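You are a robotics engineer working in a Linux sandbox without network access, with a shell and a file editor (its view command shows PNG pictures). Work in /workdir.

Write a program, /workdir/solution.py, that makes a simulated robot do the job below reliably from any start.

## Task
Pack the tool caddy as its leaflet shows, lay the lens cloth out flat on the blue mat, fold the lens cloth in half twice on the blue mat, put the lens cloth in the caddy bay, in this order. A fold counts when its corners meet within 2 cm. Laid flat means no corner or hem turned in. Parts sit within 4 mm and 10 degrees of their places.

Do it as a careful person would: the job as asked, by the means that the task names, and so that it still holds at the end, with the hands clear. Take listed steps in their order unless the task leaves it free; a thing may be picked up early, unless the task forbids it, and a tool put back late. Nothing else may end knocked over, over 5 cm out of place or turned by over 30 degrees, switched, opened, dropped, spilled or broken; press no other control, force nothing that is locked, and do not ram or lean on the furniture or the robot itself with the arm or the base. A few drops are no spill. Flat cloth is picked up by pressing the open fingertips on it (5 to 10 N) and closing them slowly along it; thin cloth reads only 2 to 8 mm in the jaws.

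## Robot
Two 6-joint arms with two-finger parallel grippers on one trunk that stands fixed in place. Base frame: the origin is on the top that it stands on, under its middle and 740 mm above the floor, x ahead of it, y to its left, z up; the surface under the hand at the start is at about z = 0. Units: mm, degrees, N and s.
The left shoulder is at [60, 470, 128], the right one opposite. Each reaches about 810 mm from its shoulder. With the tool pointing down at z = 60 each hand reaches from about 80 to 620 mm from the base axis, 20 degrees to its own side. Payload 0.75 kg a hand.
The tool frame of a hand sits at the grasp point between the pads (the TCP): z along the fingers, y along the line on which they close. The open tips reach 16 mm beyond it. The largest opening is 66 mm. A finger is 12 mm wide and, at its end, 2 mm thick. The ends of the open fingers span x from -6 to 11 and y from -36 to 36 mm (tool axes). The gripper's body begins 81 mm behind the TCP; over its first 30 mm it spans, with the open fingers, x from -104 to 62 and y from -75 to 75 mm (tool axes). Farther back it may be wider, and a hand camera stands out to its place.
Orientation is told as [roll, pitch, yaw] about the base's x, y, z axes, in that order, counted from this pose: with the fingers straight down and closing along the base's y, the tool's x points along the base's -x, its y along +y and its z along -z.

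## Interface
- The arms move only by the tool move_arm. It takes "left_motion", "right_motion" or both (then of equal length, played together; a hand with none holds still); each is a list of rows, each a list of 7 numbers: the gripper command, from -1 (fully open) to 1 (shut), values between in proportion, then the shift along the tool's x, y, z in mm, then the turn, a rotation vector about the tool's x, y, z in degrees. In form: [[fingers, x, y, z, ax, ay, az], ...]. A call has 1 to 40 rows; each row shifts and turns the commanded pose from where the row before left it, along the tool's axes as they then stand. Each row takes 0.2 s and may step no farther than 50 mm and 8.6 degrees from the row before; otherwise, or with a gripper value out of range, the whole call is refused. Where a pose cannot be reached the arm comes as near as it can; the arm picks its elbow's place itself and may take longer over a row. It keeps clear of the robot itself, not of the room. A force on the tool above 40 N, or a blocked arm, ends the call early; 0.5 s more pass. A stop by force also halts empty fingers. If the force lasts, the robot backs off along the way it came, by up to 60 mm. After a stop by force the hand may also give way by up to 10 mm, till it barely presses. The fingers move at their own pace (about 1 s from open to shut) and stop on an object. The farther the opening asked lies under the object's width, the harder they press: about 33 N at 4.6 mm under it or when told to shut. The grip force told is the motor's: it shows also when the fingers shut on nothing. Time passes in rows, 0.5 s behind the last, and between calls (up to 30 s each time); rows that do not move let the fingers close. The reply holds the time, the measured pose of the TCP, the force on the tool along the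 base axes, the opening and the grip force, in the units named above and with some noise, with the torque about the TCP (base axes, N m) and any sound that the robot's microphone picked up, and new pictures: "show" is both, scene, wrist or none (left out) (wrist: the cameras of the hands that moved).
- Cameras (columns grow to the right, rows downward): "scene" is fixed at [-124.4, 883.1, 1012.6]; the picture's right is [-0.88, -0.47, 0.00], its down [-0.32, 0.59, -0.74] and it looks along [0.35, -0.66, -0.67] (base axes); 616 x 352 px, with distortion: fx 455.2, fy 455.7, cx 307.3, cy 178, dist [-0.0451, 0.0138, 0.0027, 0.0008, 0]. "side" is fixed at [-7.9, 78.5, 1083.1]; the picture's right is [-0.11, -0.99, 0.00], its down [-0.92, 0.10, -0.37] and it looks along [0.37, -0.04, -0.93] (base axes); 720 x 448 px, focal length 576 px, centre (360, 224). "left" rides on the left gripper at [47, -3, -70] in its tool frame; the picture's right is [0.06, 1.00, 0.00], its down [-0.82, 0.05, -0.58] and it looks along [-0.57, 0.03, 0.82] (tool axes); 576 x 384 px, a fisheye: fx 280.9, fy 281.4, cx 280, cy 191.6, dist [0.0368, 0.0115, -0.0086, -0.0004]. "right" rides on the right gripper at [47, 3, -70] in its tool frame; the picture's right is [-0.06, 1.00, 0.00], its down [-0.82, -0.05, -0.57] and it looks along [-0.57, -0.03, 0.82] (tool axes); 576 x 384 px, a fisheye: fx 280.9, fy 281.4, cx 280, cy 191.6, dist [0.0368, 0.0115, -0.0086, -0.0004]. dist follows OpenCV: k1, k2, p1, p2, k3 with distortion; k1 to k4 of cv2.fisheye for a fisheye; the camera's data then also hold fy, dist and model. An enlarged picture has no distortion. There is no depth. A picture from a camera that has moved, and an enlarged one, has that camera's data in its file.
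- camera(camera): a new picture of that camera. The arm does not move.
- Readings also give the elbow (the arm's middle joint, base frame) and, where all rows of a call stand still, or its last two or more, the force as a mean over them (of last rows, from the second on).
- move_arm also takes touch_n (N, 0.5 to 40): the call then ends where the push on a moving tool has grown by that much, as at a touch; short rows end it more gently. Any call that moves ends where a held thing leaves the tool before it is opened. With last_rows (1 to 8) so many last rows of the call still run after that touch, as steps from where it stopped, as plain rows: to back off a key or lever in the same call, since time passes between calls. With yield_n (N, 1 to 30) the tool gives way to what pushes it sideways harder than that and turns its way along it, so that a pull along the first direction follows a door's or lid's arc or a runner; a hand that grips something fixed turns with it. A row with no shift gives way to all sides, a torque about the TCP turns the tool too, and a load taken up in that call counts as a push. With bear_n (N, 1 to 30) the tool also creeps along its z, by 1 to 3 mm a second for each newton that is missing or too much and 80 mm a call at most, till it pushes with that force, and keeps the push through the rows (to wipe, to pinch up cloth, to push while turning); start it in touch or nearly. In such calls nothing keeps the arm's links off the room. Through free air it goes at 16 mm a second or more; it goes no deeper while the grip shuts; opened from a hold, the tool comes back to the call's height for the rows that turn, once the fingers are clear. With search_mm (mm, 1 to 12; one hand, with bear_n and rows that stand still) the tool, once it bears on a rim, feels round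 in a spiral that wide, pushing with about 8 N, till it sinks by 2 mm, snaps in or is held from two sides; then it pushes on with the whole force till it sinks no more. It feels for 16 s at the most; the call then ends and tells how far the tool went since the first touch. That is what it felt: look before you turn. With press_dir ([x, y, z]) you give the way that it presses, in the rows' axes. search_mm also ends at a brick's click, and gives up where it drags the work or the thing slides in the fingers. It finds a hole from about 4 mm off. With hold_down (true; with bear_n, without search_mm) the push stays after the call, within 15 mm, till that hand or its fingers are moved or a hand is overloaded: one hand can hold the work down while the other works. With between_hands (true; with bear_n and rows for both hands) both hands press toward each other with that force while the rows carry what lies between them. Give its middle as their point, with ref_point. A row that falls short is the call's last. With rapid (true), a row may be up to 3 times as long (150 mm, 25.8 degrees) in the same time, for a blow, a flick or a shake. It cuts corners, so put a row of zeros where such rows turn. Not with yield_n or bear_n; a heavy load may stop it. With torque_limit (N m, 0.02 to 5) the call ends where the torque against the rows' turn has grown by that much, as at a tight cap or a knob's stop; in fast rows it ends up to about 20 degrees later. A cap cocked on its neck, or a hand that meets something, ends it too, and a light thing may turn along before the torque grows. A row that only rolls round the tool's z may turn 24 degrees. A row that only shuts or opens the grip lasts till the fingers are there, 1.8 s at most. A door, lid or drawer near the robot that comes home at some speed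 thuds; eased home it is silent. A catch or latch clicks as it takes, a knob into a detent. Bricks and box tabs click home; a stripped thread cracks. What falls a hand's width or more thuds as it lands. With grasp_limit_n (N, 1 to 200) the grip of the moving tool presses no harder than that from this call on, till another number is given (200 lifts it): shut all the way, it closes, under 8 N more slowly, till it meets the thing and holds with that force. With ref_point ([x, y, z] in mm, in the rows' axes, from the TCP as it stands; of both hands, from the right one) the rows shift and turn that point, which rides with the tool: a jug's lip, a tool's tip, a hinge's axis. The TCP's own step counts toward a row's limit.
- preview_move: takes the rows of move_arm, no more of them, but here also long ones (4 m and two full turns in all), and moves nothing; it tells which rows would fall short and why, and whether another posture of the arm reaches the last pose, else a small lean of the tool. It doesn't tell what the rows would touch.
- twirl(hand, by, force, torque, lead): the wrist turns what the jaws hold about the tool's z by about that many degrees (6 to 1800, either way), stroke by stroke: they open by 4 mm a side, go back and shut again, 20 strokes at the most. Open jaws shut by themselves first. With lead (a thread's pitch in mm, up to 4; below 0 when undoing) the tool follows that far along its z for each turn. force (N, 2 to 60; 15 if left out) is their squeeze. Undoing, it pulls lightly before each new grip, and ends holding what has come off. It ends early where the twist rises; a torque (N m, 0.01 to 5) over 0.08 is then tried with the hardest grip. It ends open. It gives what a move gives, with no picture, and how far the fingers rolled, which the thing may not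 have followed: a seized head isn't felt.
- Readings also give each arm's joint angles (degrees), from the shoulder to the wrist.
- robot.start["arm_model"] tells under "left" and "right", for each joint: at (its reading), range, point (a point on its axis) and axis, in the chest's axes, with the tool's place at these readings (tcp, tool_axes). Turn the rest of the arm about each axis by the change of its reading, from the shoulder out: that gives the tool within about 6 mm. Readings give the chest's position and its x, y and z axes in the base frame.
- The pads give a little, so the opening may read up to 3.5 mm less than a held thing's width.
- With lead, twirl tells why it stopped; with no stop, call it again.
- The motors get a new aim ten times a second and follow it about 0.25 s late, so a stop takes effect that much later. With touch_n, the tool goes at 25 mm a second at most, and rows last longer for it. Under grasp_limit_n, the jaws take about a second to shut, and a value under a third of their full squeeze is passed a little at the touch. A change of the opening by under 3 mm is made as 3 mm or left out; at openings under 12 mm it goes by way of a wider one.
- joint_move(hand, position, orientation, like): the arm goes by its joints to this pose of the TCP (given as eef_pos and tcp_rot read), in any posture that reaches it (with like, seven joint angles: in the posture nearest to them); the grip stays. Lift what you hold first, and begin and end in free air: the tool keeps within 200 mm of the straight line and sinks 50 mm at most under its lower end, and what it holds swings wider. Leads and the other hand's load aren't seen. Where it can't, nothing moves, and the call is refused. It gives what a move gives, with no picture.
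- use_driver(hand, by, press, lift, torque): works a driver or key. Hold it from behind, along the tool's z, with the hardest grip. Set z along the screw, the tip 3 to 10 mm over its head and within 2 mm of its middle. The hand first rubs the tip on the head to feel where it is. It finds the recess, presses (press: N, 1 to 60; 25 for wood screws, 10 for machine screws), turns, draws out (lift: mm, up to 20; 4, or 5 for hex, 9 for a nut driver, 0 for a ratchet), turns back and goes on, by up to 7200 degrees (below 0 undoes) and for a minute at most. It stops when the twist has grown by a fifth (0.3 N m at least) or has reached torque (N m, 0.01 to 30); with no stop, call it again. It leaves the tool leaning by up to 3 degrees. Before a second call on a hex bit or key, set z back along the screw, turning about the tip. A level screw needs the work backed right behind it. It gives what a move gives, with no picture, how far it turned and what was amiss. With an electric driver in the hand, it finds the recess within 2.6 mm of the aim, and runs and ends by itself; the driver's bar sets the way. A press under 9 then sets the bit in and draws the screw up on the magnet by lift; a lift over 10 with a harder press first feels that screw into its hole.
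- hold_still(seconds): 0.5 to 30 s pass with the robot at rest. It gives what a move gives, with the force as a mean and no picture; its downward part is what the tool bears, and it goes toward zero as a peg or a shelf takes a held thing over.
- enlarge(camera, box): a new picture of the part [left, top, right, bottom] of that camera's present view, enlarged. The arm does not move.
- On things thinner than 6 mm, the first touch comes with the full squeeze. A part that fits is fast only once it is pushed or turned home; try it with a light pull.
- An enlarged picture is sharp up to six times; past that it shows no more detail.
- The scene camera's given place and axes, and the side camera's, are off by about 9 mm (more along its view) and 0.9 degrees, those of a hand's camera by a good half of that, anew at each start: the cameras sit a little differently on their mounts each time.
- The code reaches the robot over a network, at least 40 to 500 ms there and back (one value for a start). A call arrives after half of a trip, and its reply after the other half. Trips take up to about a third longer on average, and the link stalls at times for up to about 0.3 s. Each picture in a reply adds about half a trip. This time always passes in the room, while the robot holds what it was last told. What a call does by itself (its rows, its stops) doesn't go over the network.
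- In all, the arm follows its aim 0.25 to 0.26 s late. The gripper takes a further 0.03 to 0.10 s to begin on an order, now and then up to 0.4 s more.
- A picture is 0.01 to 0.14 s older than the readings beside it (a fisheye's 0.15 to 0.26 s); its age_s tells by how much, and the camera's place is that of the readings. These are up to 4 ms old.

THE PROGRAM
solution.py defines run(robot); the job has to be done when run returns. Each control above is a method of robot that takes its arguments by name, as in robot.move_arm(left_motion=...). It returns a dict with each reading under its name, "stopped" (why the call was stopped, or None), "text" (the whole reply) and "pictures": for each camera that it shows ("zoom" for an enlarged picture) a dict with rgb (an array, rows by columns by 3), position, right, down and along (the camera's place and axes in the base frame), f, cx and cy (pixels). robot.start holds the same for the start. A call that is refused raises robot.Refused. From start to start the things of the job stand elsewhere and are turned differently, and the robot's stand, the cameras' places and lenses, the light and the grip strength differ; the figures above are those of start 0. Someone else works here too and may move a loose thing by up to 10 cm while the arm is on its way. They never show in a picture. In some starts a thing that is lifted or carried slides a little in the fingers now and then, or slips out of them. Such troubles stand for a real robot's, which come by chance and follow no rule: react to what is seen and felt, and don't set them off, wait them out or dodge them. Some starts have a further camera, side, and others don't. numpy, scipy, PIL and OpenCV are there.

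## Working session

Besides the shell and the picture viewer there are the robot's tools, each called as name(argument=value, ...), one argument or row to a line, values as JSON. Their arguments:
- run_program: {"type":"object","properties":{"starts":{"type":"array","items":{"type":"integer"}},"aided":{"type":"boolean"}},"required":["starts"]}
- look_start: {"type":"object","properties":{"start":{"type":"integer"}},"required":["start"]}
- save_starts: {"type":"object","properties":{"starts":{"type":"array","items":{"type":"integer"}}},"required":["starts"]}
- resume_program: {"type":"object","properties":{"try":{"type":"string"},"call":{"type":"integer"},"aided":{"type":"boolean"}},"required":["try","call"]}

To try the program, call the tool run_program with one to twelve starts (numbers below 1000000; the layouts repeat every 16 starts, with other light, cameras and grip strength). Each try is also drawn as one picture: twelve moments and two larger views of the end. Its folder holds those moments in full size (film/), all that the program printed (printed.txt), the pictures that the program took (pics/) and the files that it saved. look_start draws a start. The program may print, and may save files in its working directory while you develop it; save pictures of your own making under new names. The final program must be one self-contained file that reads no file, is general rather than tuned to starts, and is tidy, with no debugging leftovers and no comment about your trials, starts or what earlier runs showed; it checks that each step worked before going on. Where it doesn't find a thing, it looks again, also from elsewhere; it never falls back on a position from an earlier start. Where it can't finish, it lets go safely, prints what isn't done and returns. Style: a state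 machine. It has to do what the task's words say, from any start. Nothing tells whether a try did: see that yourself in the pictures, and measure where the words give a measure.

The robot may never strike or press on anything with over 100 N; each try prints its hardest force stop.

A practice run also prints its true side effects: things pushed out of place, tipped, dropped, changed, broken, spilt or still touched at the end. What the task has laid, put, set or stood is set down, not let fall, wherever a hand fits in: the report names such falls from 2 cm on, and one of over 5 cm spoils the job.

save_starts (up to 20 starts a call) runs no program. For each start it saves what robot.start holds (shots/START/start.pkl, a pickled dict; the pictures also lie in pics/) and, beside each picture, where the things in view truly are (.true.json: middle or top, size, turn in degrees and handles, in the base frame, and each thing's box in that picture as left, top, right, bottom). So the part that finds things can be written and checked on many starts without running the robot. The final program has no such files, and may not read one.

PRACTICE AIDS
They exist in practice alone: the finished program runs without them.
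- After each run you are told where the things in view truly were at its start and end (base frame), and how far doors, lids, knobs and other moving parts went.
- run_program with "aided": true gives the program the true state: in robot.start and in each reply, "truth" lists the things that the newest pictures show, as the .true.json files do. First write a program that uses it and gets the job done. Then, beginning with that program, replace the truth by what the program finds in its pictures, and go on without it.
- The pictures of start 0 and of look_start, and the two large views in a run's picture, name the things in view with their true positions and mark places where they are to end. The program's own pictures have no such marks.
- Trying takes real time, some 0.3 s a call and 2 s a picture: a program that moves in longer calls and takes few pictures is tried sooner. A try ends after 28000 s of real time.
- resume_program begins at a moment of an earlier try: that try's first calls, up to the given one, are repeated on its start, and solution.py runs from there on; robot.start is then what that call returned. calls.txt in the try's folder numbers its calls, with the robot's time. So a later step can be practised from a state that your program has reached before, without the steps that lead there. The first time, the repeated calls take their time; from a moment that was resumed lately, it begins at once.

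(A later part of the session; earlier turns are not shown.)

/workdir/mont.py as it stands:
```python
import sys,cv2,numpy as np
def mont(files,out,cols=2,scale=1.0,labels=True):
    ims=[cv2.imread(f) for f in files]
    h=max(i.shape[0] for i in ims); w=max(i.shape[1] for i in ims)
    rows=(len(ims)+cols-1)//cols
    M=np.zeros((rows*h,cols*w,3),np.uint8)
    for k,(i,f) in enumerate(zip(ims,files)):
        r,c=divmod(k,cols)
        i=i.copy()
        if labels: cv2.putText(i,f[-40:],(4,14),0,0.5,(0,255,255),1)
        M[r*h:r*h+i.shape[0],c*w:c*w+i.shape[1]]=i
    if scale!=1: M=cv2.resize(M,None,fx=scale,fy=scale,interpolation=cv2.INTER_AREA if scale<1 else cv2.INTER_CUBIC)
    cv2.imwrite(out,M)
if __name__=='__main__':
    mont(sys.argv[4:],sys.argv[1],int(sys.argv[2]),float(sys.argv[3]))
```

View /workdir/tmp/a.png

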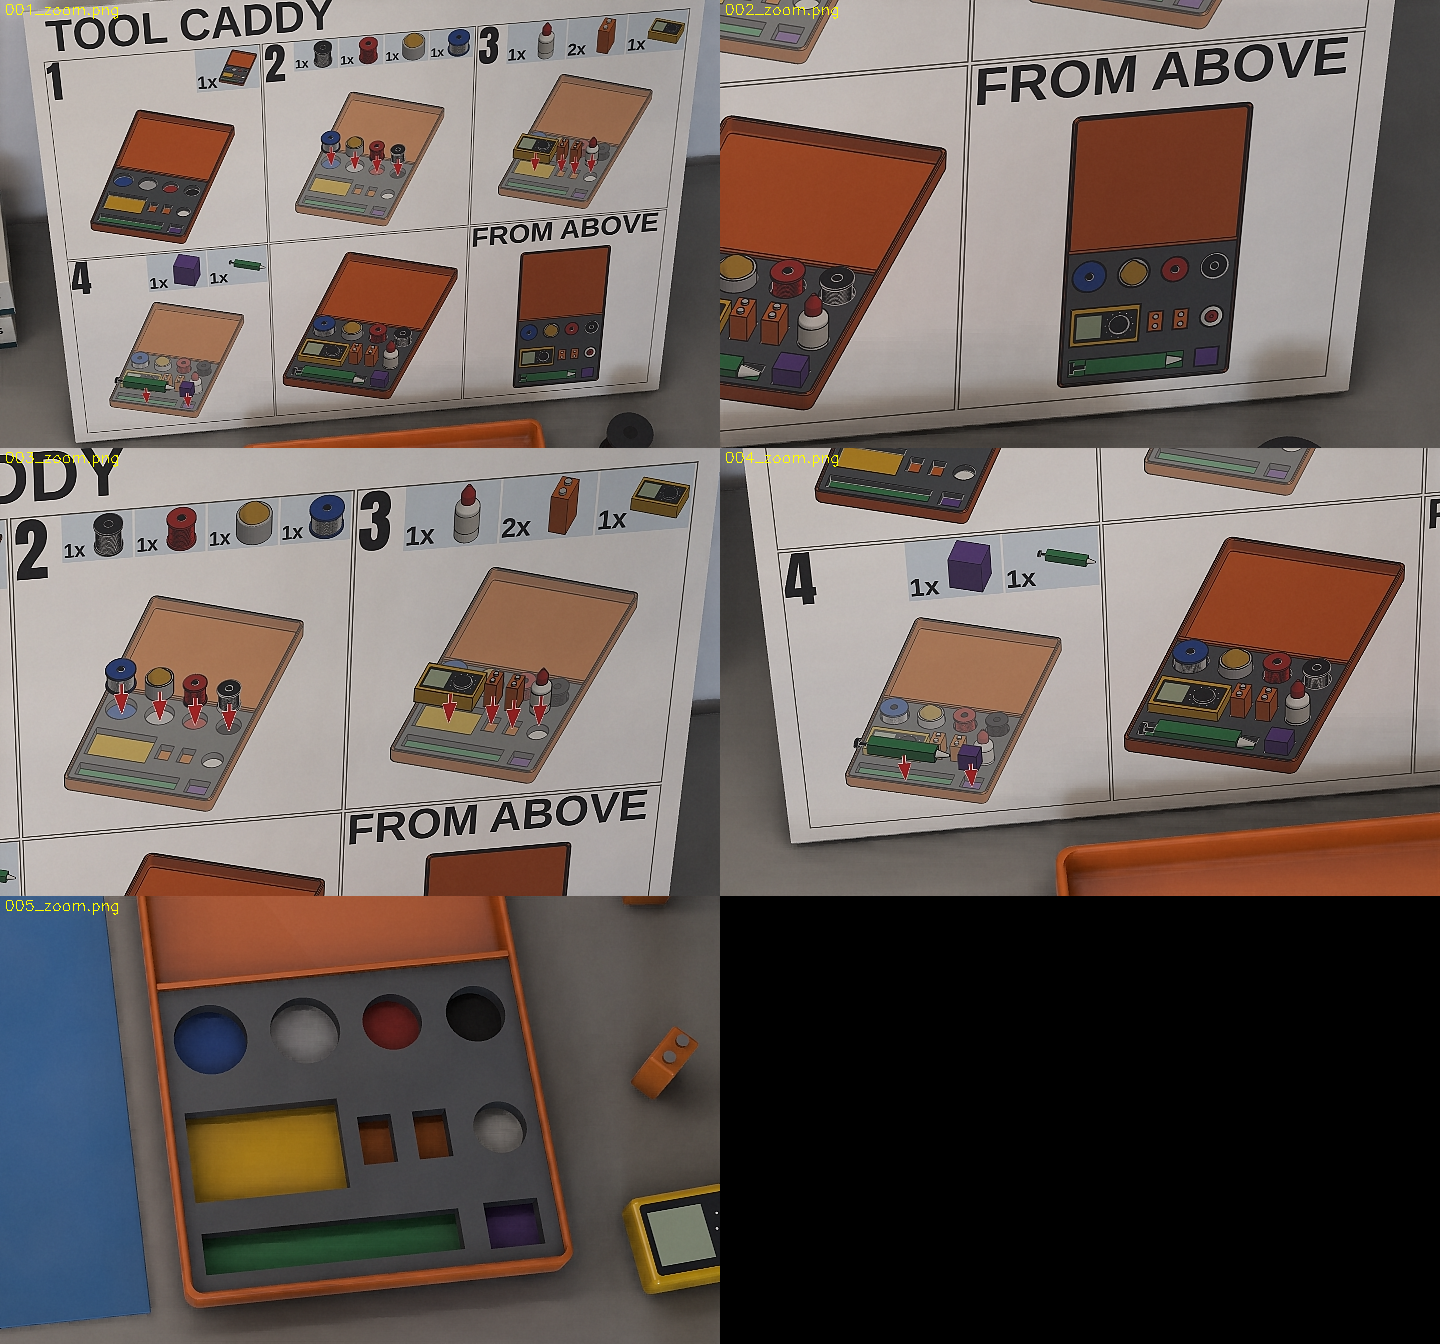

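View /workdir/tmp/b.png

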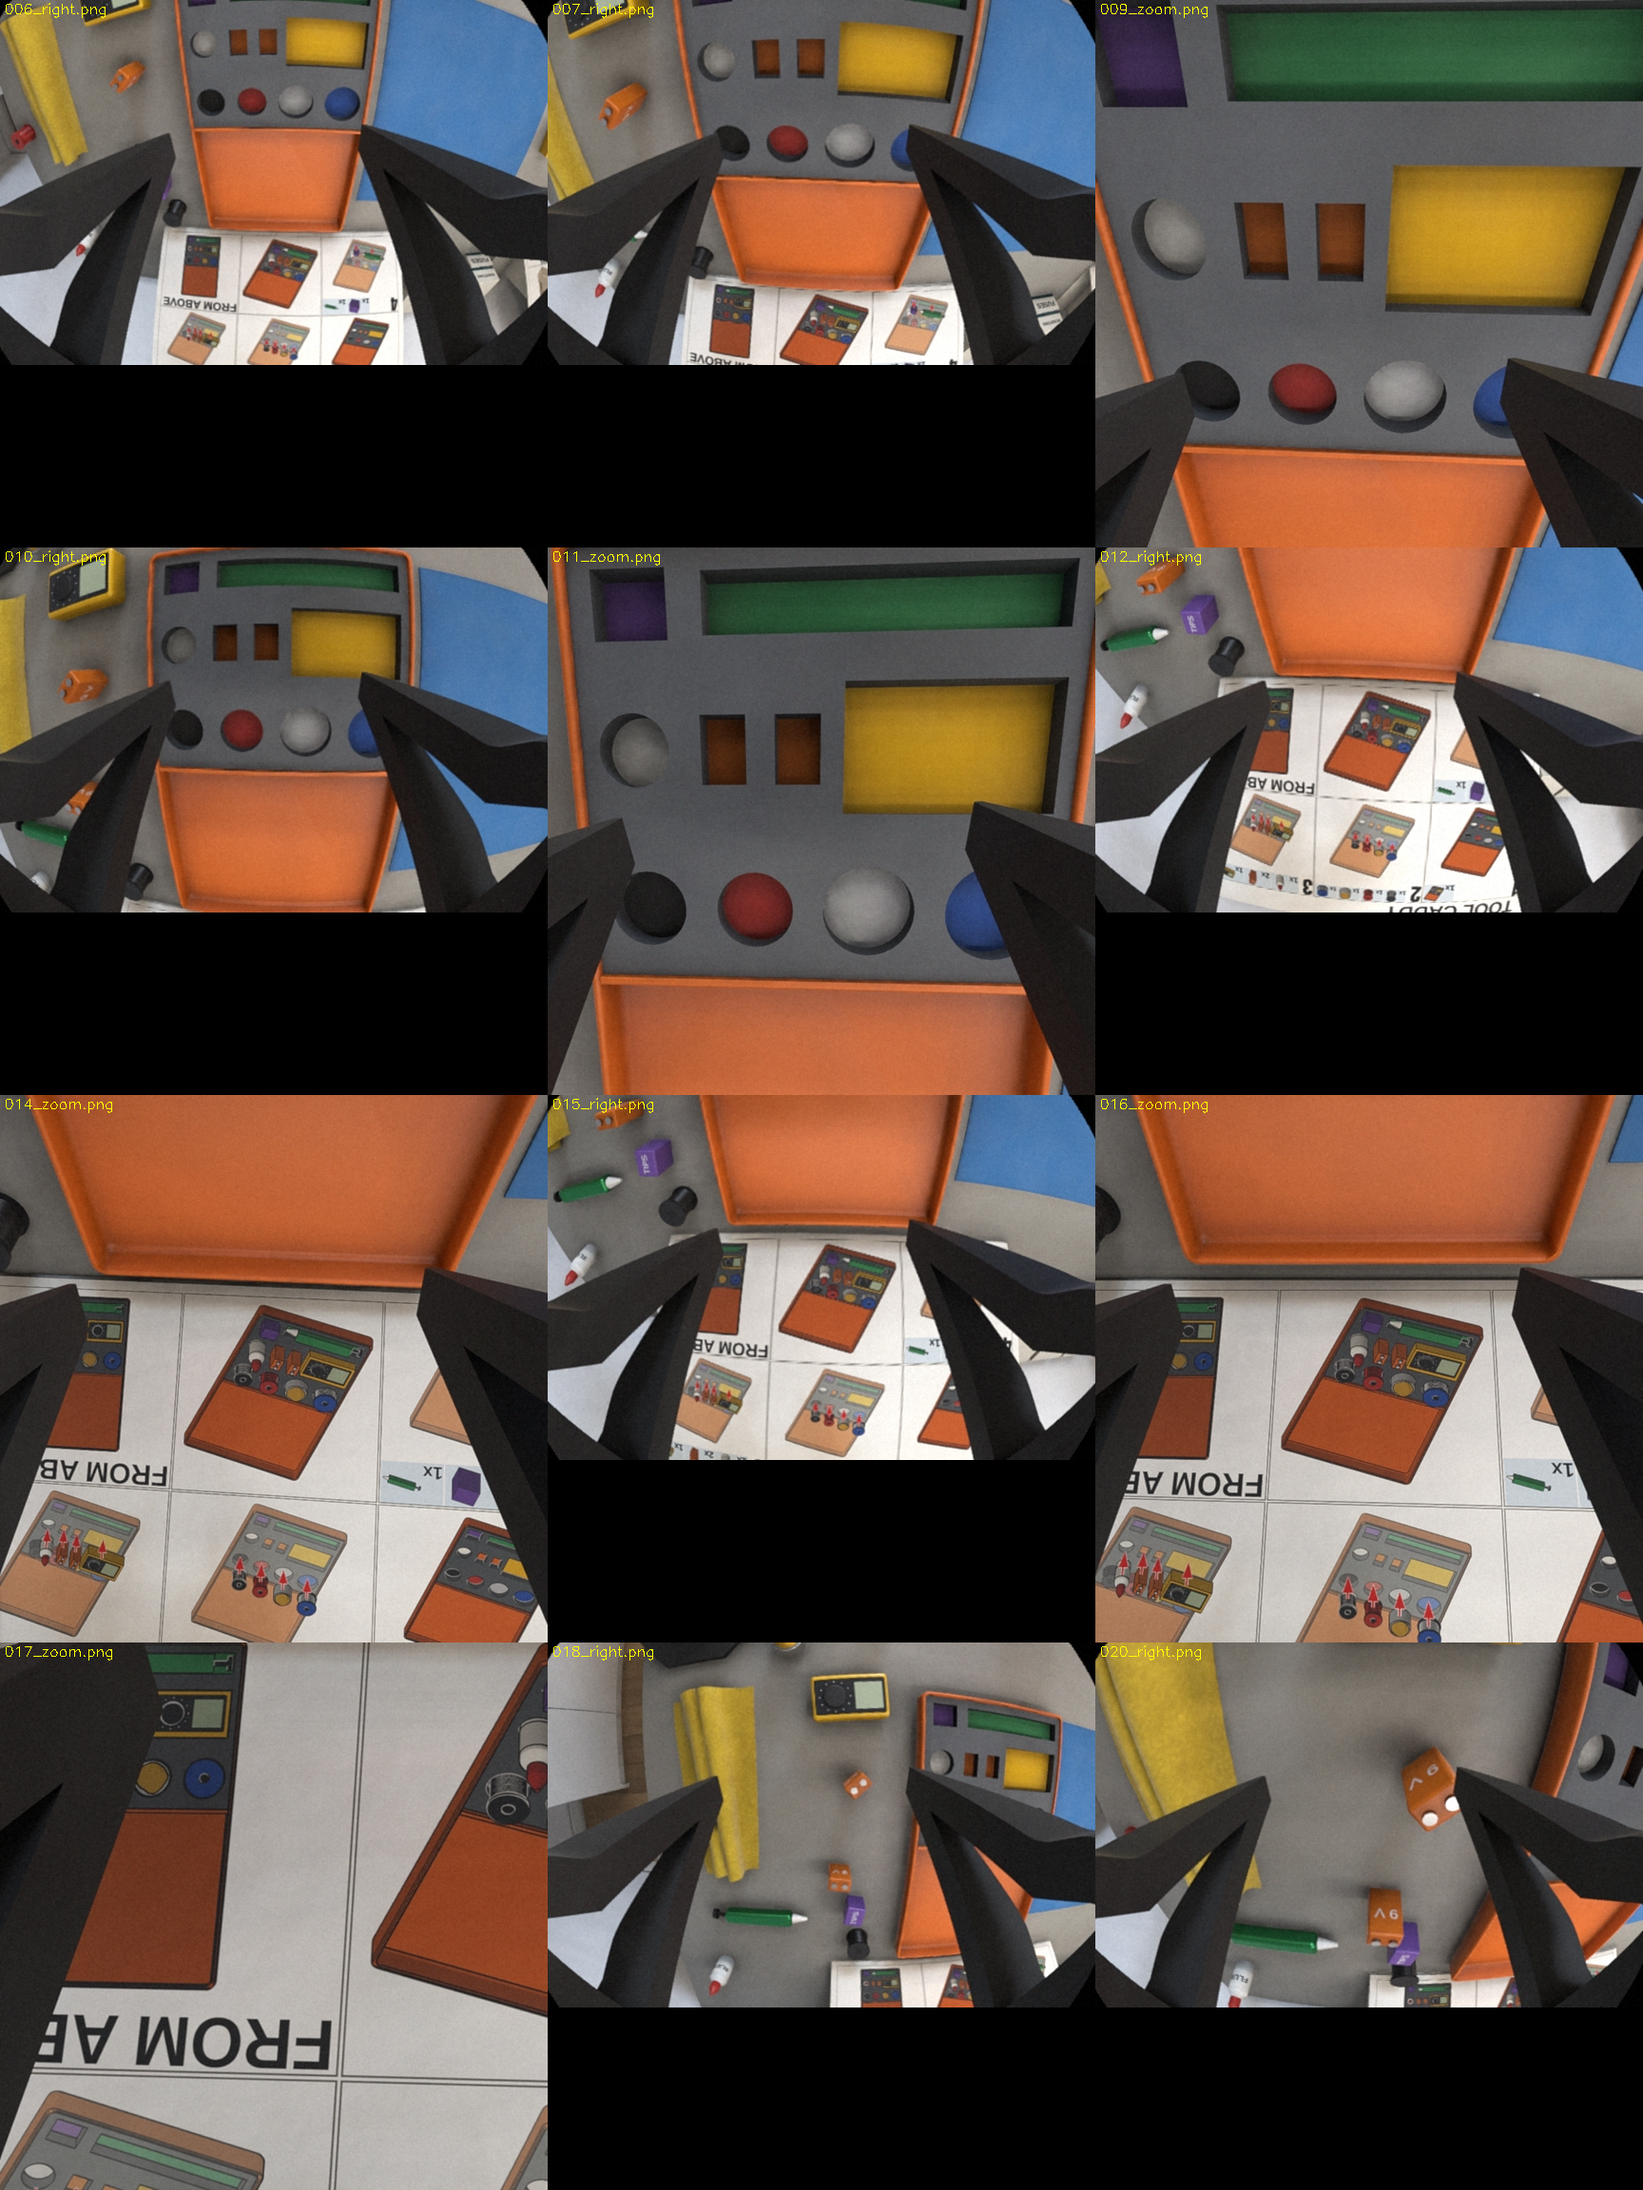

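```bash
cd /workdir
python3 -c "
import json
for s in [2,4]:
  for t in json.load(open(f'shots/{s}/pics/000_side.true.json'))['things']:
    if 'caddy' in t['name'] or 'box' in t['name']: print(t)
"; cat runs/002_start0/pics/011_zoom.json; echo; cat runs/002_start0/pics/010_right.json; python3 -c "import PIL; print(PIL.__version__)"; pip list 2>/dev/null | head -40
```

```text
{'name': 'caddy bay', 'top': [482.0, -190.0, 7.0], 'size': [200.0, 164.0], 'yaw': -90.0}
{'name': 'tool caddy', 'centre': [392.0, -190.0, 14.0], 'size': [212.0, 356.0, 27.0], 'yaw': -90.0, 'tilt': 0, 'foot_top_z': [0.0, 27.0], 'box': [273, 159, 427, 322]}
{'name': 'relay box', 'centre': [270.0, 295.0, 11.0], 'size': [36.0, 62.0, 21.0], 'yaw': -90.0, 'tilt': 0, 'foot_top_z': [0.0, 21.0], 'box': [148, 171, 177, 192]}
{'name': 'diode box', 'centre': [380.0, 295.0, 11.0], 'size': [36.0, 62.0, 21.0], 'yaw': -86.0, 'tilt': 0, 'foot_top_z': [0.0, 21.0], 'box': [180, 130, 203, 145]}
{'name': 'caddy bay', 'top': [482.0, -140.0, 7.0], 'size': [200.0, 164.0], 'yaw': -90.0}
{'name': 'tool caddy', 'centre': [392.0, -140.0, 14.0], 'size': [212.0, 356.0, 27.0], 'yaw': -90.0, 'tilt': 0, 'foot_top_z': [0.0, 27.0], 'box': [316, 144, 462, 323]}
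{'name': 'relay box', 'centre': [270.0, 345.0, 11.0], 'size': [36.0, 62.0, 21.0], 'yaw': -90.0, 'tilt': 0, 'foot_top_z': [0.0, 21.0], 'box': [164, 183, 188, 207]}
{'name': 'diode box', 'centre': [380.0, 345.0, 11.0], 'size': [36.0, 62.0, 21.0], 'yaw': -86.0, 'tilt': 0, 'foot_top_z': [0.0, 21.0], 'box': [182, 142, 209, 173]}
{"position": [315.6, -86.2, 234.4], "right": [0.057, 0.9979, -0.0319], "down": [0.9812, -0.05, 0.1866], "along": [0.1845, -0.0419, -0.982], "f": 490.4, "cx": 263.6, "cy": 378.5, "age_s": 0.237}
{"position": [315.6, -86.3, 234.3], "right": [0.0569, 0.9979, -0.032], "down": [0.9812, -0.0499, 0.1865], "along": [0.1845, -0.042, -0.982], "f": 280.9, "cx": 280.0, "cy": 191.6, "fy": 281.4, "dist": [0.0368, 0.0115, -0.0086, -0.0004], "model": "fisheye", "age_s": 0.228}12.3.0
```

save_starts(
  starts=[16,17,18,19,20,21,22,23,24,25,26,27,28,29,30,31,100,1001,20002,300003],
)

```text
shots/16: start.pkl, pics/000_scene.true.json, pics/000_right.true.json, pics/000_left.true.json, pics/000_side.true.json
shots/17: start.pkl, pics/000_scene.true.json, pics/000_right.true.json, pics/000_left.true.json, pics/000_side.true.json
shots/18: start.pkl, pics/000_scene.true.json, pics/000_right.true.json, pics/000_left.true.json, pics/000_side.true.json
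shots/19: start.pkl, pics/000_scene.true.json, pics/000_right.true.json, pics/000_left.true.json, pics/000_side.true.json
shots/20: start.pkl, pics/000_scene.true.json, pics/000_right.true.json, pics/000_left.true.json, pics/000_side.true.json
shots/21: start.pkl, pics/000_scene.true.json, pics/000_right.true.json, pics/000_left.true.json, pics/000_side.true.json
shots/22: start.pkl, pics/000_scene.true.json, pics/000_right.true.json, pics/000_left.true.json, pics/000_side.true.json
shots/23: start.pkl, pics/000_scene.true.json, pics/000_right.true.json, pics/000_left.true.json, pics/000_side.true.json
shots/24: start.pkl, pics/000_scene.true.json, pics/000_right.true.json, pics/000_left.true.json, pics/000_side.true.json
shots/25: start.pkl, pics/000_scene.true.json, pics/000_right.true.json, pics/000_left.true.json, pics/000_side.true.json
shots/26: start.pkl, pics/000_scene.true.json, pics/000_right.true.json, pics/000_left.true.json, pics/000_side.true.json
shots/27: start.pkl, pics/000_scene.true.json, pics/000_right.true.json, pics/000_left.true.json, pics/000_side.true.json
shots/28: start.pkl, pics/000_scene.true.json, pics/000_right.true.json, pics/000_left.true.json, pics/000_side.true.json
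shots/29: start.pkl, pics/000_scene.true.json, pics/000_right.true.json, pics/000_left.true.json, pics/000_side.true.json
shots/30: start.pkl, pics/000_scene.true.json, pics/000_right.true.json, pics/000_left.true.json, pics/000_side.true.json
shots/31: start.pkl, pics/000_scene.true.json, pics/000_right.true.json, pics/000_left.true.json, pics/000_side.true.json
shots/100: start.pkl, pics/000_scene.true.json, pics/000_right.true.json, pics/000_left.true.json, pics/000_side.true.json
shots/1001: start.pkl, pics/000_scene.true.json, pics/000_right.true.json, pics/000_left.true.json, pics/000_side.true.json
shots/20002: start.pkl, pics/000_scene.true.json, pics/000_right.true.json, pics/000_left.true.json, pics/000_side.true.json
shots/300003: start.pkl, pics/000_scene.true.json, pics/000_right.true.json, pics/000_left.true.json, pics/000_side.true.json
```

```bash
cd /workdir; python3 -c "
import json,pickle
import numpy as np
np.set_printoptions(suppress=True,precision=2,linewidth=200)
for s in [0,16,1,17,2,18,4,100,9,1001,20002,3,300003]:
    d=json.load(open(f'shots/{s}/pics/000_side.true.json'))['things']
    st=pickle.load(open(f'shots/{s}/start.pkl','rb'))
    p=st['pictures']['right']
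    print('==',s,s%16,'R',st['right_eef_pos'],p['f'],p['fy'],p['cx'],p['cy'],p['dist'],p['rgb'].shape, st['pictures']['scene']['position'], [t['centre'][:2] for t in d[:2]], [t.get('top') for t in d if t['name']=='blue mat'])
"; python3 mont.py tmp/a.png 4 0.75 shots/{0,1,2,3,4,5,6,7,8,9,10,11,12,13,14,15,16,17,18,100}/pics/000_right.png
```

```text
== 0 0 R [289.5, -301.6, 301.8] 280.9 281.4 280.0 191.6 [ 0.04  0.01 -0.01 -0.  ] (384, 576, 3) [-124.4  883.1 1012.6] [[511.0, -397.0], [489.0, -264.0]] [[370.0, 190.0, 2.0]]
== 16 0 R [330.2, -431.7, 238.4] 280.9 281.4 280.0 191.6 [ 0.04  0.01 -0.01 -0.  ] (384, 576, 3) [  3.5 677.4 751.9] [[511.0, -397.0], [489.0, -264.0]] [[370.0, 190.0, 2.0]]
== 1 1 R [314.2, -352.3, 246.1] 280.9 281.4 280.0 191.6 [ 0.04  0.01 -0.01 -0.  ] (384, 576, 3) [-64.4 649.9 806. ] [[423.0, -408.0], [538.0, -457.0]] [[370.0, 90.0, 2.0]]
== 17 1 R [271.4, -403.0, 282.9] 280.9 281.4 280.0 191.6 [ 0.04  0.01 -0.01 -0.  ] (384, 576, 3) [ -26.4  778.1 1225.1] [[423.0, -408.0], [538.0, -457.0]] [[370.0, 90.0, 2.0]]
== 2 2 R [380.7, -409.9, 243.2] 280.9 281.4 280.0 191.6 [ 0.04  0.01 -0.01 -0.  ] (384, 576, 3) [-359.6  608.2 1505.2] [[672.0, -514.0], [537.0, -615.0]] [[370.0, 90.0, 2.0]]
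== 18 2 R [248.8, -366.7, 324.0] 280.9 281.4 280.0 191.6 [ 0.04  0.01 -0.01 -0.  ] (384, 576, 3) [ -337.4 -1378.2  1189.7] [[673.0, -513.0], [537.0, -615.0]] [[370.0, 90.0, 2.0]]
== 4 4 R [285.9, -305.6, 338.2] 280.9 281.4 280.0 191.6 [ 0.04  0.01 -0.01 -0.  ] (384, 576, 3) [-242.7  532.1 1122.8] [[493.0, -337.0], [680.0, -432.0]] [[370.0, 140.0, 2.0]]
== 100 4 R [265.7, -374.3, 255.2] 280.9 281.4 280.0 191.6 [ 0.04  0.01 -0.01 -0.  ] (384, 576, 3) [ -64.2  661.2 1125.6] [[493.0, -336.0], [681.0, -432.0]] [[370.0, 140.0, 2.0]]
== 9 9 R [258.0, -329.6, 338.9] 280.9 281.4 280.0 191.6 [ 0.04  0.01 -0.01 -0.  ] (384, 576, 3) [-146.1  493.7  917.3] [[666.0, -552.0], [323.0, -399.0]] [[370.0, 140.0, 2.0]]
== 1001 9 R [315.5, -469.5, 304.0] 280.9 281.4 280.0 191.6 [ 0.04  0.01 -0.01 -0.  ] (384, 576, 3) [-132.5  569.   865.9] [[665.0, -552.0], [323.0, -399.0]] [[370.0, 140.0, 2.0]]
== 20002 2 R [356.8, -371.4, 291.7] 280.9 281.4 280.0 191.6 [ 0.04  0.01 -0.01 -0.  ] (384, 576, 3) [-19.  494.1 955.2] [[673.0, -513.0], [537.0, -615.0]] [[370.0, 90.0, 2.0]]
== 3 3 R [343.0, -488.4, 257.8] 280.9 281.4 280.0 191.6 [ 0.04  0.01 -0.01 -0.  ] (384, 576, 3) [-66.8 600.7 771.8] [[458.0, -351.0], [428.0, -565.0]] [[370.0, 140.0, 2.0]]
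== 300003 3 R [303.1, -446.4, 284.5] 280.9 281.4 280.0 191.6 [ 0.04  0.01 -0.01 -0.  ] (384, 576, 3) [ 54.5 536.8 902.6] [[458.0, -351.0], [427.0, -565.0]] [[370.0, 140.0, 2.0]]
```

View /workdir/tmp/a.png

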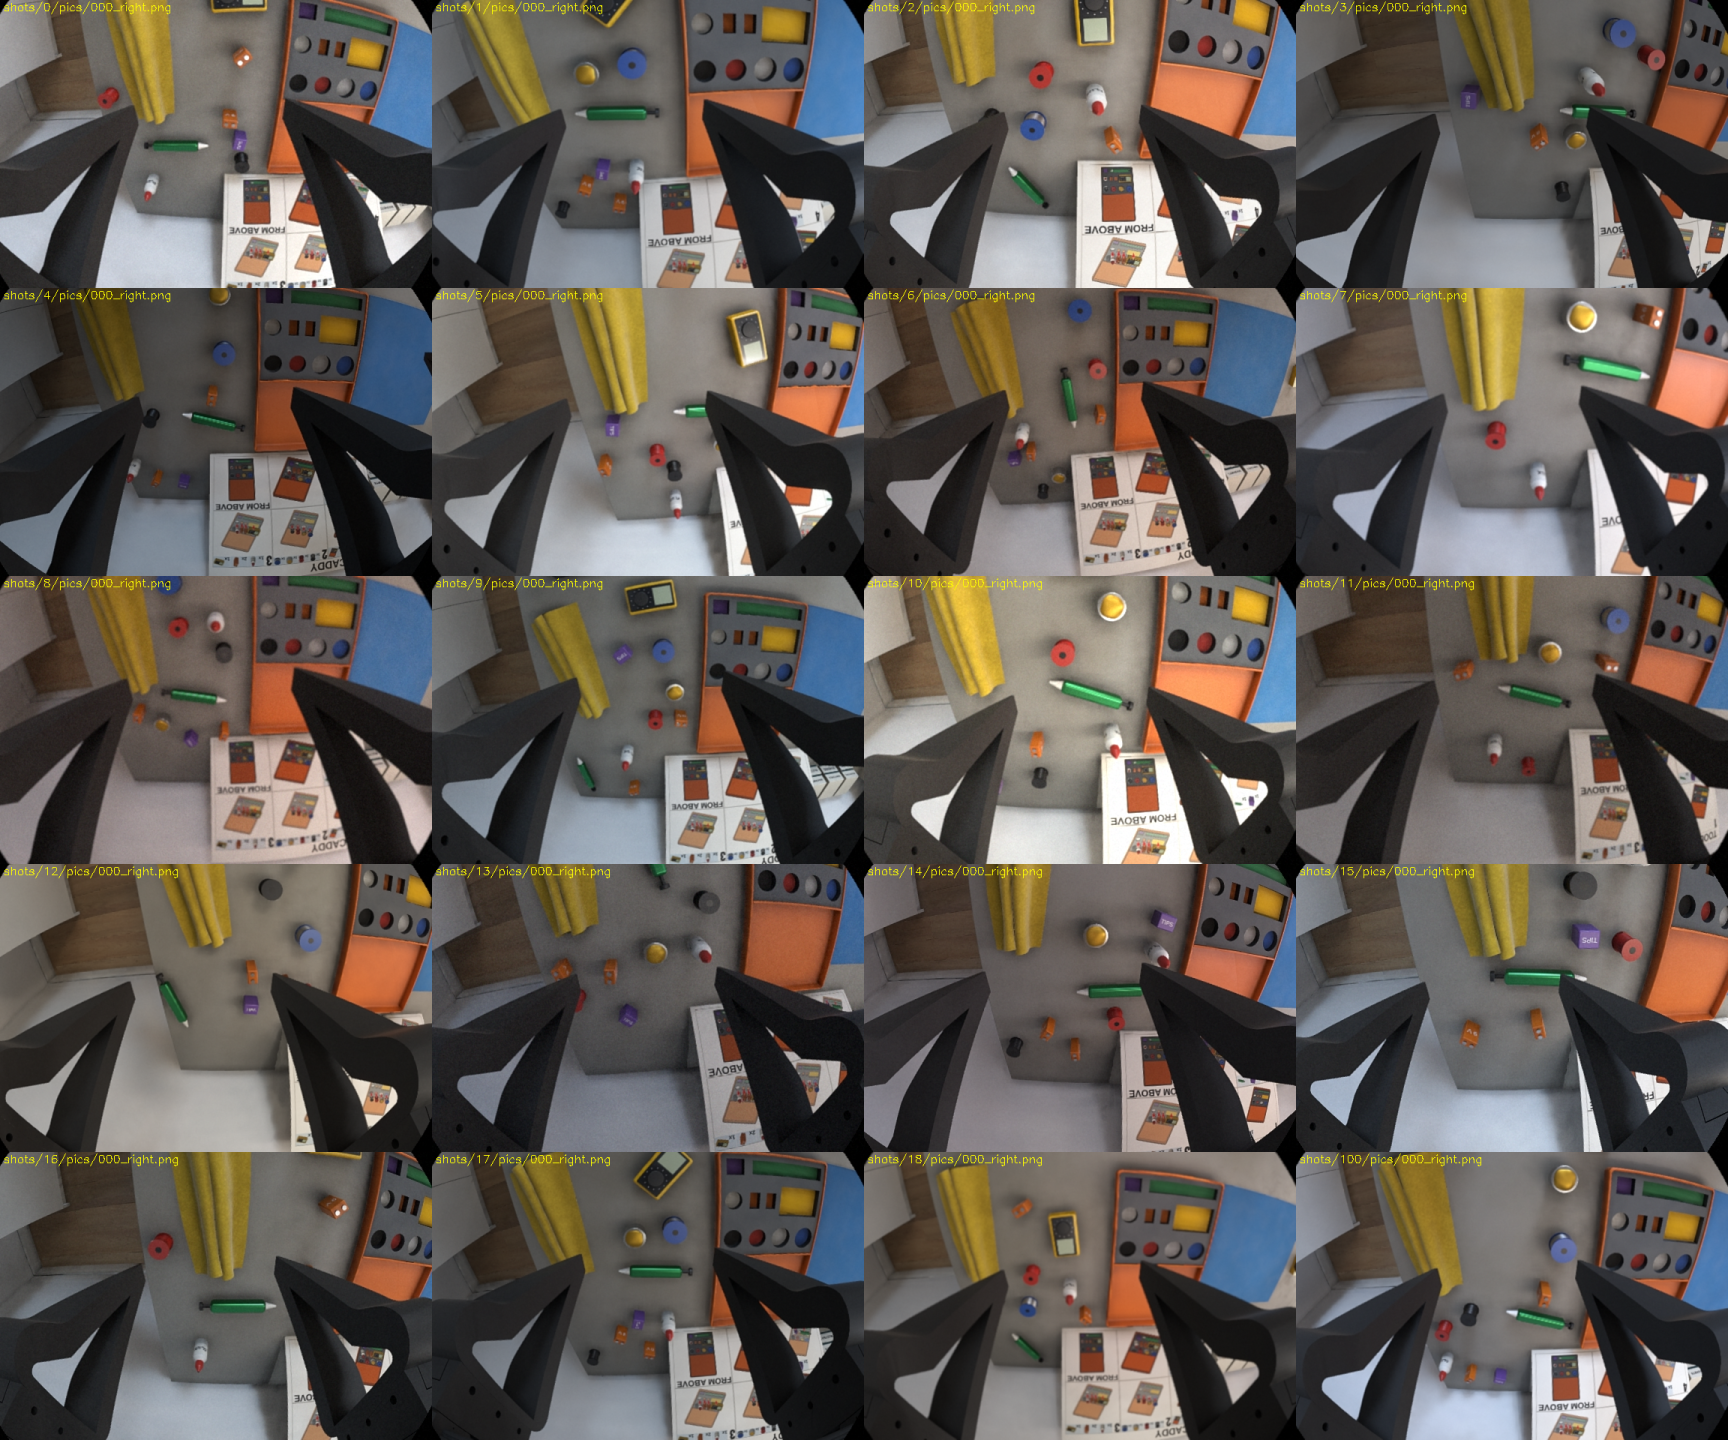

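```bash
cd /workdir; cat > solution.py <<'E'
import numpy as np, cv2, time, pickle
from scipy.spatial.transform import Rotation as Rot
R0=np.diag([-1.,1,-1])
def rot_of(rpy): return Rot.from_euler('xyz',rpy,degrees=True).as_matrix()@R0
def run(robot):
    st=robot.start; log=[]
    cy=[t for t in st['truth'] if t['name']=='caddy bay'][0]['top'][1] if isinstance(st['truth'],list) else [t for t in st['truth']['things'] if t['name']=='caddy bay'][0]['top'][1]
    P={h:(np.array(st[h+'_eef_pos']),rot_of(st[h+'_tcp_rot'])) for h in ('left','right')}
    def go(h,p1,R1,show='wrist',g=-1):
        p,R=P[h]; p1=np.array(p1,float)
        rv=Rot.from_matrix(R.T@R1).as_rotvec(degrees=True)
        n=int(max(np.linalg.norm(p1-p)/35,np.linalg.norm(rv)/7,1))+1
        rows=[];Rk=R
        for k in range(n):
            rows.append([g]+list(Rk.T@(p1-p)/n)+list(rv/n)); Rk=Rk@Rot.from_rotvec(rv/n,degrees=True).as_matrix()
        rows+=[[g,0,0,0,0,0,0]]*3
        r=robot.move_arm(**{h+'_motion':rows},**({'show':show} if show else {})); P[h]=(p1,R1)
        r=dict(r); r['cmd']=(p1,R1); r['hand']=h; r['g']=g; log.append(r)
        if r['stopped']: print(r['stopped'])
        return r
    go('left',[300,450,250],R0,show=None)
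    rng=np.random.default_rng(1)
    n=0
    while n<26:
        yaw=rng.uniform(-70,130); 
        p=np.array([rng.uniform(200,460),cy+rng.uniform(-200,60),rng.uniform(90,230)])
        Rz=Rot.from_euler('z',yaw,degrees=True).as_matrix()
        R=Rz@rot_of([rng.uniform(-10,10),rng.uniform(-10,30),0])
        c=p+R@np.array([47,3,-70]); d=np.array([305,cy,20])-c; d/=np.linalg.norm(d)
        look=R@np.array([-0.3,0,0.95])
        if d@look<np.cos(np.radians(22)): continue
        w=p-200*R[:,2]-np.array([60,-470,128])
        if np.linalg.norm(w)>580: continue
        n+=1
        r=go('right',p,R)
        if n<=8:
            z=robot.enlarge(camera='right',box=[110,0,450,227]); r['zoom']=z['pictures']['zoom']
    for g in (-1,-0.5,0,0.5,1):
        r=go('right',[330,cy+200,60],rot_of([0,0,60]),g=g)
        r=go('right',[330,cy+200,60],rot_of([0,0,60]),g=g)
        z=robot.enlarge(camera='right',box=[130,100,430,300]); r['zoom']=z['pictures']['zoom']
    pickle.dump((dict(st),log),open('log.pkl','wb'))
E
```

```text
(no output)
```

run_program(
  starts=[0,1,4,10],
  aided=true,
)

```text
start 0: the program ran to its end; ended at 132 s after 50 calls; force stops 0; side effects: none; picture: runs/004_start0/film.png
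truly, at the start (base frame, mm): solder pump middle [511.0, -397.0, 11.0], turned 91.0 degrees; tip pack middle [489.0, -264.0, 17.0], turned 170.0 degrees; pocket multimeter middle [224.0, -276.0, 15.0], turned -86.0 degrees; meter battery middle [436.0, -285.0, 24.0], turned -5.0 degrees; meter battery middle [322.0, -268.0, 24.0], turned 44.0 degrees; flux bottle middle [621.0, -468.0, 39.0], turned 178.0 degrees; solder spool middle [91.0, -232.0, 15.0], turned -4.0 degrees; tip cleaner middle [152.0, -346.0, 14.0], turned 83.0 degrees; wire spool middle [394.0, -521.0, 17.0], turned -64.0 degrees; wire spool middle [547.0, -254.0, 17.0], turned -142.0 degrees; lens cloth middle [325.0, -440.0, 11.0], its own corners [[203.0, -391.0, 1.0], [212.0, -504.0, 1.0], [451.0, -471.0, 1.0], [439.0, -394.0, 1.0]], 42% lying open; blue mat top [370.0, 190.0, 2.0], turned -90.0 degrees; caddy bay top [482.0, -90.0, 7.0], turned -90.0 degrees; diode box middle [380.0, 395.0, 11.0], turned -86.0 degrees; brown mailer right inner wall middle [320.0, 478.0, 2.0], turned to 0.0 degrees (shut 90.0, open 0.0); brown mailer right back ear middle [402.0, 551.0, 2.0], turned to 0.0 degrees (shut 90.0, open 0.0)
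truly, at the end (base frame, mm): solder pump middle [511.0, -397.0, 11.0], turned 91.0 degrees; tip pack middle [489.0, -264.0, 17.0], turned 170.0 degrees; pocket multimeter middle [224.0, -276.0, 15.0], turned -86.0 degrees; meter battery middle [436.0, -285.0, 24.0], turned -5.0 degrees; meter battery middle [322.0, -268.0, 24.0], turned 44.0 degrees; flux bottle middle [621.0, -468.0, 39.0], turned 178.0 degrees; solder spool middle [91.0, -232.0, 15.0], turned -4.0 degrees; tip cleaner middle [152.0, -346.0, 14.0], turned 83.0 degrees; wire spool middle [394.0, -521.0, 17.0], turned -64.0 degrees; wire spool middle [547.0, -254.0, 17.0], turned -142.0 degrees; lens cloth middle [325.0, -440.0, 11.0], its own corners [[203.0, -391.0, 1.0], [212.0, -504.0, 1.0], [451.0, -471.0, 1.0], [439.0, -394.0, 1.0]], 42% lying open; blue mat top [370.0, 190.0, 2.0], turned -90.0 degrees; caddy bay top [482.0, -90.0, 7.0], turned -90.0 degrees; tool caddy middle [392.0, -90.0, 14.0], turned -90.0 degrees; relay box middle [270.0, 395.0, 11.0], turned -90.0 degrees; brown mailer right inner wall middle [320.0, 478.0, 2.0], turned to 0.0 degrees (shut 90.0, open 0.0)
truly, parts that move: brown mailer right inner wall turns from 90 (shut) to 0 (open) degrees: 0 at the start, 0 to 0 on the way, 0 at the end; brown mailer right back ear turns from 90 (shut) to 0 (open) degrees: 0 at the start, 0 to 0 on the way, 0 at the end; brown mailer right wall top turns from 90 (shut) to 0 (open) degrees: 0 at the start, 0 to 0 on the way, 0 at the end

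start 1: the program ran to its end; ended at 128 s after 50 calls; force stops 0; side effects: none; picture: runs/004_start1/film.png
truly, at the start (base frame, mm): solder pump middle [423.0, -408.0, 11.0], turned -97.0 degrees; tip pack middle [538.0, -457.0, 17.0], turned 162.0 degrees; pocket multimeter middle [241.0, -380.0, 15.0], turned -46.0 degrees; meter battery middle [639.0, -443.0, 24.0], turned -21.0 degrees; meter battery middle [577.0, -504.0, 24.0], turned -34.0 degrees; flux bottle middle [545.0, -391.0, 39.0], turned -72.0 degrees; solder spool middle [342.0, -369.0, 15.0], turned 3.0 degrees; tip cleaner middle [347.0, -437.0, 14.0], turned 28.0 degrees; wire spool middle [484.0, -615.0, 17.0], turned 62.0 degrees; wire spool middle [668.0, -599.0, 17.0], turned -53.0 degrees; lens cloth middle [302.0, -583.0, 9.0], its own corners [[179.0, -535.0, 1.0], [191.0, -646.0, 1.0], [429.0, -610.0, 1.0], [415.0, -529.0, 1.0]], 42% lying open; blue mat top [370.0, 90.0, 2.0], turned -90.0 degrees; caddy bay top [482.0, -190.0, 7.0], turned -90.0 degrees; brown mailer right back ear middle [401.0, 452.0, 2.0], turned to 0.0 degrees (shut 90.0, open 0.0); brown mailer right outer wall middle [320.0, 443.0, 2.0], turned to -0.0 degrees (shut 90.0, open 0.0); brown mailer right lid wing middle [485.0, 462.0, 2.0], turned to 0.0 degrees (shut 90.0, open 0.0)
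truly, at the end (base frame, mm): solder pump middle [423.0, -408.0, 11.0], turned -97.0 degrees; tip pack middle [538.0, -457.0, 17.0], turned 162.0 degrees; pocket multimeter middle [241.0, -380.0, 15.0], turned -46.0 degrees; meter battery middle [639.0, -443.0, 24.0], turned -21.0 degrees; meter battery middle [577.0, -504.0, 24.0], turned -34.0 degrees; flux bottle middle [545.0, -391.0, 39.0], turned -72.0 degrees; solder spool middle [342.0, -369.0, 15.0], turned 3.0 degrees; tip cleaner middle [347.0, -437.0, 14.0], turned 28.0 degrees; wire spool middle [484.0, -615.0, 17.0], turned 62.0 degrees; wire spool middle [668.0, -599.0, 17.0], turned -53.0 degrees; lens cloth middle [302.0, -583.0, 9.0], its own corners [[179.0, -535.0, 1.0], [191.0, -646.0, 1.0], [429.0, -610.0, 1.0], [415.0, -529.0, 1.0]], 42% lying open; blue mat top [370.0, 90.0, 2.0], turned -90.0 degrees; caddy bay top [482.0, -190.0, 7.0], turned -90.0 degrees; tool caddy middle [392.0, -190.0, 14.0], turned -90.0 degrees; brown mailer right outer wall middle [320.0, 443.0, 2.0], turned to -0.0 degrees (shut 90.0, open 0.0); brown mailer right wall top middle [320.0, 410.0, 2.0], turned to 0.0 degrees (shut 90.0, open 0.0)
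truly, parts that move: brown mailer right back ear turns from 90 (shut) to 0 (open) degrees: 0 at the start, 0 to 0 on the way, 0 at the end; brown mailer right outer wall turns from 90 (shut) to 0 (open) degrees: -0 at the start, -0 to -0 on the way, -0 at the end; brown mailer right lid wing turns from 90 (shut) to 0 (open) degrees: 0 at the start, 0 to 0 on the way, 0 at the end; brown mailer right wall top turns from 90 (shut) to 0 (open) degrees: 0 at the start, 0 to 0 on the way, 0 at the end; brown mailer right front ear turns from 90 (shut) to 0 (open) degrees: -0 at the start, -0 to -0 on the way, -0 at the end

start 4: the program ran to its end; ended at 124 s after 50 calls; force stops 0; side effects: none; picture: runs/004_start4/film.png
truly, at the start (base frame, mm): solder pump middle [493.0, -337.0, 11.0], turned -108.0 degrees; tip pack middle [680.0, -432.0, 17.0], turned -110.0 degrees; pocket multimeter middle [138.0, -254.0, 15.0], turned 172.0 degrees; meter battery middle [424.0, -335.0, 24.0], turned 77.0 degrees; meter battery middle [663.0, -506.0, 24.0], turned 47.0 degrees; flux bottle middle [621.0, -559.0, 39.0], turned -159.0 degrees; solder spool middle [341.0, -307.0, 15.0], turned -98.0 degrees; tip cleaner middle [235.0, -310.0, 14.0], turned 118.0 degrees; wire spool middle [517.0, -540.0, 17.0], turned -167.0 degrees; wire spool middle [473.0, -475.0, 17.0], turned -99.0 degrees; lens cloth middle [300.0, -533.0, 11.0], its own corners [[177.0, -484.0, 1.0], [188.0, -598.0, 1.0], [426.0, -560.0, 1.0], [413.0, -481.0, 1.0]], 42% lying open; blue mat top [370.0, 140.0, 2.0], turned -90.0 degrees; caddy bay top [482.0, -140.0, 7.0], turned -90.0 degrees; tool caddy middle [392.0, -140.0, 14.0], turned -90.0 degrees; relay box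 middle [270.0, 345.0, 11.0], turned -90.0 degrees; diode box middle [380.0, 345.0, 11.0], turned -86.0 degrees
truly, at the end (base frame, mm): solder pump middle [493.0, -337.0, 11.0], turned -108.0 degrees; tip pack middle [680.0, -432.0, 17.0], turned -110.0 degrees; pocket multimeter middle [138.0, -254.0, 15.0], turned 172.0 degrees; meter battery middle [424.0, -335.0, 24.0], turned 77.0 degrees; meter battery middle [663.0, -506.0, 24.0], turned 47.0 degrees; flux bottle middle [621.0, -559.0, 39.0], turned -159.0 degrees; solder spool middle [341.0, -307.0, 15.0], turned -98.0 degrees; tip cleaner middle [235.0, -310.0, 14.0], turned 118.0 degrees; wire spool middle [517.0, -540.0, 17.0], turned -167.0 degrees; wire spool middle [473.0, -475.0, 17.0], turned -99.0 degrees; lens cloth middle [300.0, -533.0, 11.0], its own corners [[177.0, -484.0, 1.0], [188.0, -598.0, 1.0], [426.0, -560.0, 1.0], [413.0, -481.0, 1.0]], 42% lying open; blue mat top [370.0, 140.0, 2.0], turned -90.0 degrees; caddy bay top [482.0, -140.0, 7.0], turned -90.0 degrees; tool caddy middle [392.0, -140.0, 14.0], turned -90.0 degrees; brown mailer right wall top middle [320.0, 460.0, 2.0], turned to 0.0 degrees (shut 90.0, open 0.0); brown mailer right inner wall middle [320.0, 428.0, 2.0], turned to 0.0 degrees (shut 90.0, open 0.0)
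truly, parts that move: brown mailer right wall top turns from 90 (shut) to 0 (open) degrees: 0 at the start, 0 to 0 on the way, 0 at the end; brown mailer right inner wall turns from 90 (shut) to 0 (open) degrees: 0 at the start, 0 to 0 on the way, 0 at the end; brown mailer right outer wall turns from 90 (shut) to 0 (open) degrees: -0 at the start, -0 to -0 on the way, -0 at the end

start 10: the program ran to its end; ended at 118 s after 50 calls; force stops 0; side effects: none; picture: runs/004_start10/film.png
truly, at the start (base frame, mm): solder pump middle [454.0, -391.0, 11.0], turned -110.0 degrees; tip pack middle [676.0, -612.0, 17.0], turned -11.0 degrees; pocket multimeter middle [246.0, -396.0, 15.0], turned -95.0 degrees; meter battery middle [545.0, -490.0, 24.0], turned -90.0 degrees; meter battery middle [504.0, -570.0, 24.0], turned 35.0 degrees; flux bottle middle [529.0, -356.0, 39.0], turned 111.0 degrees; solder spool middle [171.0, -322.0, 15.0], turned -121.0 degrees; tip cleaner middle [320.0, -366.0, 14.0], turned -164.0 degrees; wire spool middle [383.0, -432.0, 17.0], turned -123.0 degrees; wire spool middle [643.0, -500.0, 17.0], turned -51.0 degrees; lens cloth middle [322.0, -588.0, 11.0], its own corners [[198.0, -543.0, 1.0], [211.0, -655.0, 1.0], [449.0, -612.0, 1.0], [433.0, -534.0, 1.0]], 42% lying open; blue mat top [370.0, 90.0, 2.0], turned -90.0 degrees; caddy bay top [482.0, -190.0, 7.0], turned -90.0 degrees; brown mailer right back ear middle [402.0, 451.0, 2.0], turned to 0.0 degrees (shut 90.0, open 0.0); brown mailer right outer wall middle [320.0, 442.0, 2.0], turned to -0.0 degrees (shut 90.0, open 0.0); brown mailer right lid wing middle [485.0, 462.0, 2.0], turned to 0.0 degrees (shut 90.0, open 0.0)
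truly, at the end (base frame, mm): solder pump middle [454.0, -391.0, 11.0], turned -110.0 degrees; tip pack middle [676.0, -612.0, 17.0], turned -11.0 degrees; pocket multimeter middle [246.0, -396.0, 15.0], turned -95.0 degrees; meter battery middle [545.0, -490.0, 24.0], turned -90.0 degrees; meter battery middle [504.0, -570.0, 24.0], turned 35.0 degrees; flux bottle middle [529.0, -356.0, 39.0], turned 111.0 degrees; solder spool middle [171.0, -322.0, 15.0], turned -121.0 degrees; tip cleaner middle [320.0, -366.0, 14.0], turned -164.0 degrees; wire spool middle [383.0, -432.0, 17.0], turned -123.0 degrees; wire spool middle [643.0, -500.0, 17.0], turned -51.0 degrees; lens cloth middle [322.0, -588.0, 11.0], its own corners [[198.0, -543.0, 1.0], [211.0, -655.0, 1.0], [449.0, -612.0, 1.0], [433.0, -534.0, 1.0]], 42% lying open; blue mat top [370.0, 90.0, 2.0], turned -90.0 degrees; caddy bay top [482.0, -190.0, 7.0], turned -90.0 degrees; tool caddy middle [392.0, -190.0, 14.0], turned -90.0 degrees; brown mailer right outer wall middle [320.0, 442.0, 2.0], turned to -0.0 degrees (shut 90.0, open 0.0); brown mailer right wall top middle [320.0, 410.0, 2.0], turned to 0.0 degrees (shut 90.0, open 0.0)
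truly, parts that move: brown mailer right back ear turns from 90 (shut) to 0 (open) degrees: 0 at the start, 0 to 0 on the way, 0 at the end; brown mailer right outer wall turns from 90 (shut) to 0 (open) degrees: -0 at the start, -0 to -0 on the way, -0 at the end; brown mailer right lid wing turns from 90 (shut) to 0 (open) degrees: 0 at the start, 0 to 0 on the way, 0 at the end; brown mailer right wall top turns from 90 (shut) to 0 (open) degrees: 0 at the start, 0 to 0 on the way, 0 at the end; brown mailer right front ear turns from 90 (shut) to 0 (open) degrees: -0 at the start, -0 to -0 on the way, -0 at the end
```

```bash
cd /workdir; ls runs runs/003*; du -sh runs; df -h . | tail -1
```

```text
runs:
002_start0
004_start0
004_start1
004_start10
004_start4
256M	runs
/dev/vda        252G  1.8G   80G   3% /ls: cannot access 'runs/003*': No such file or directory
```

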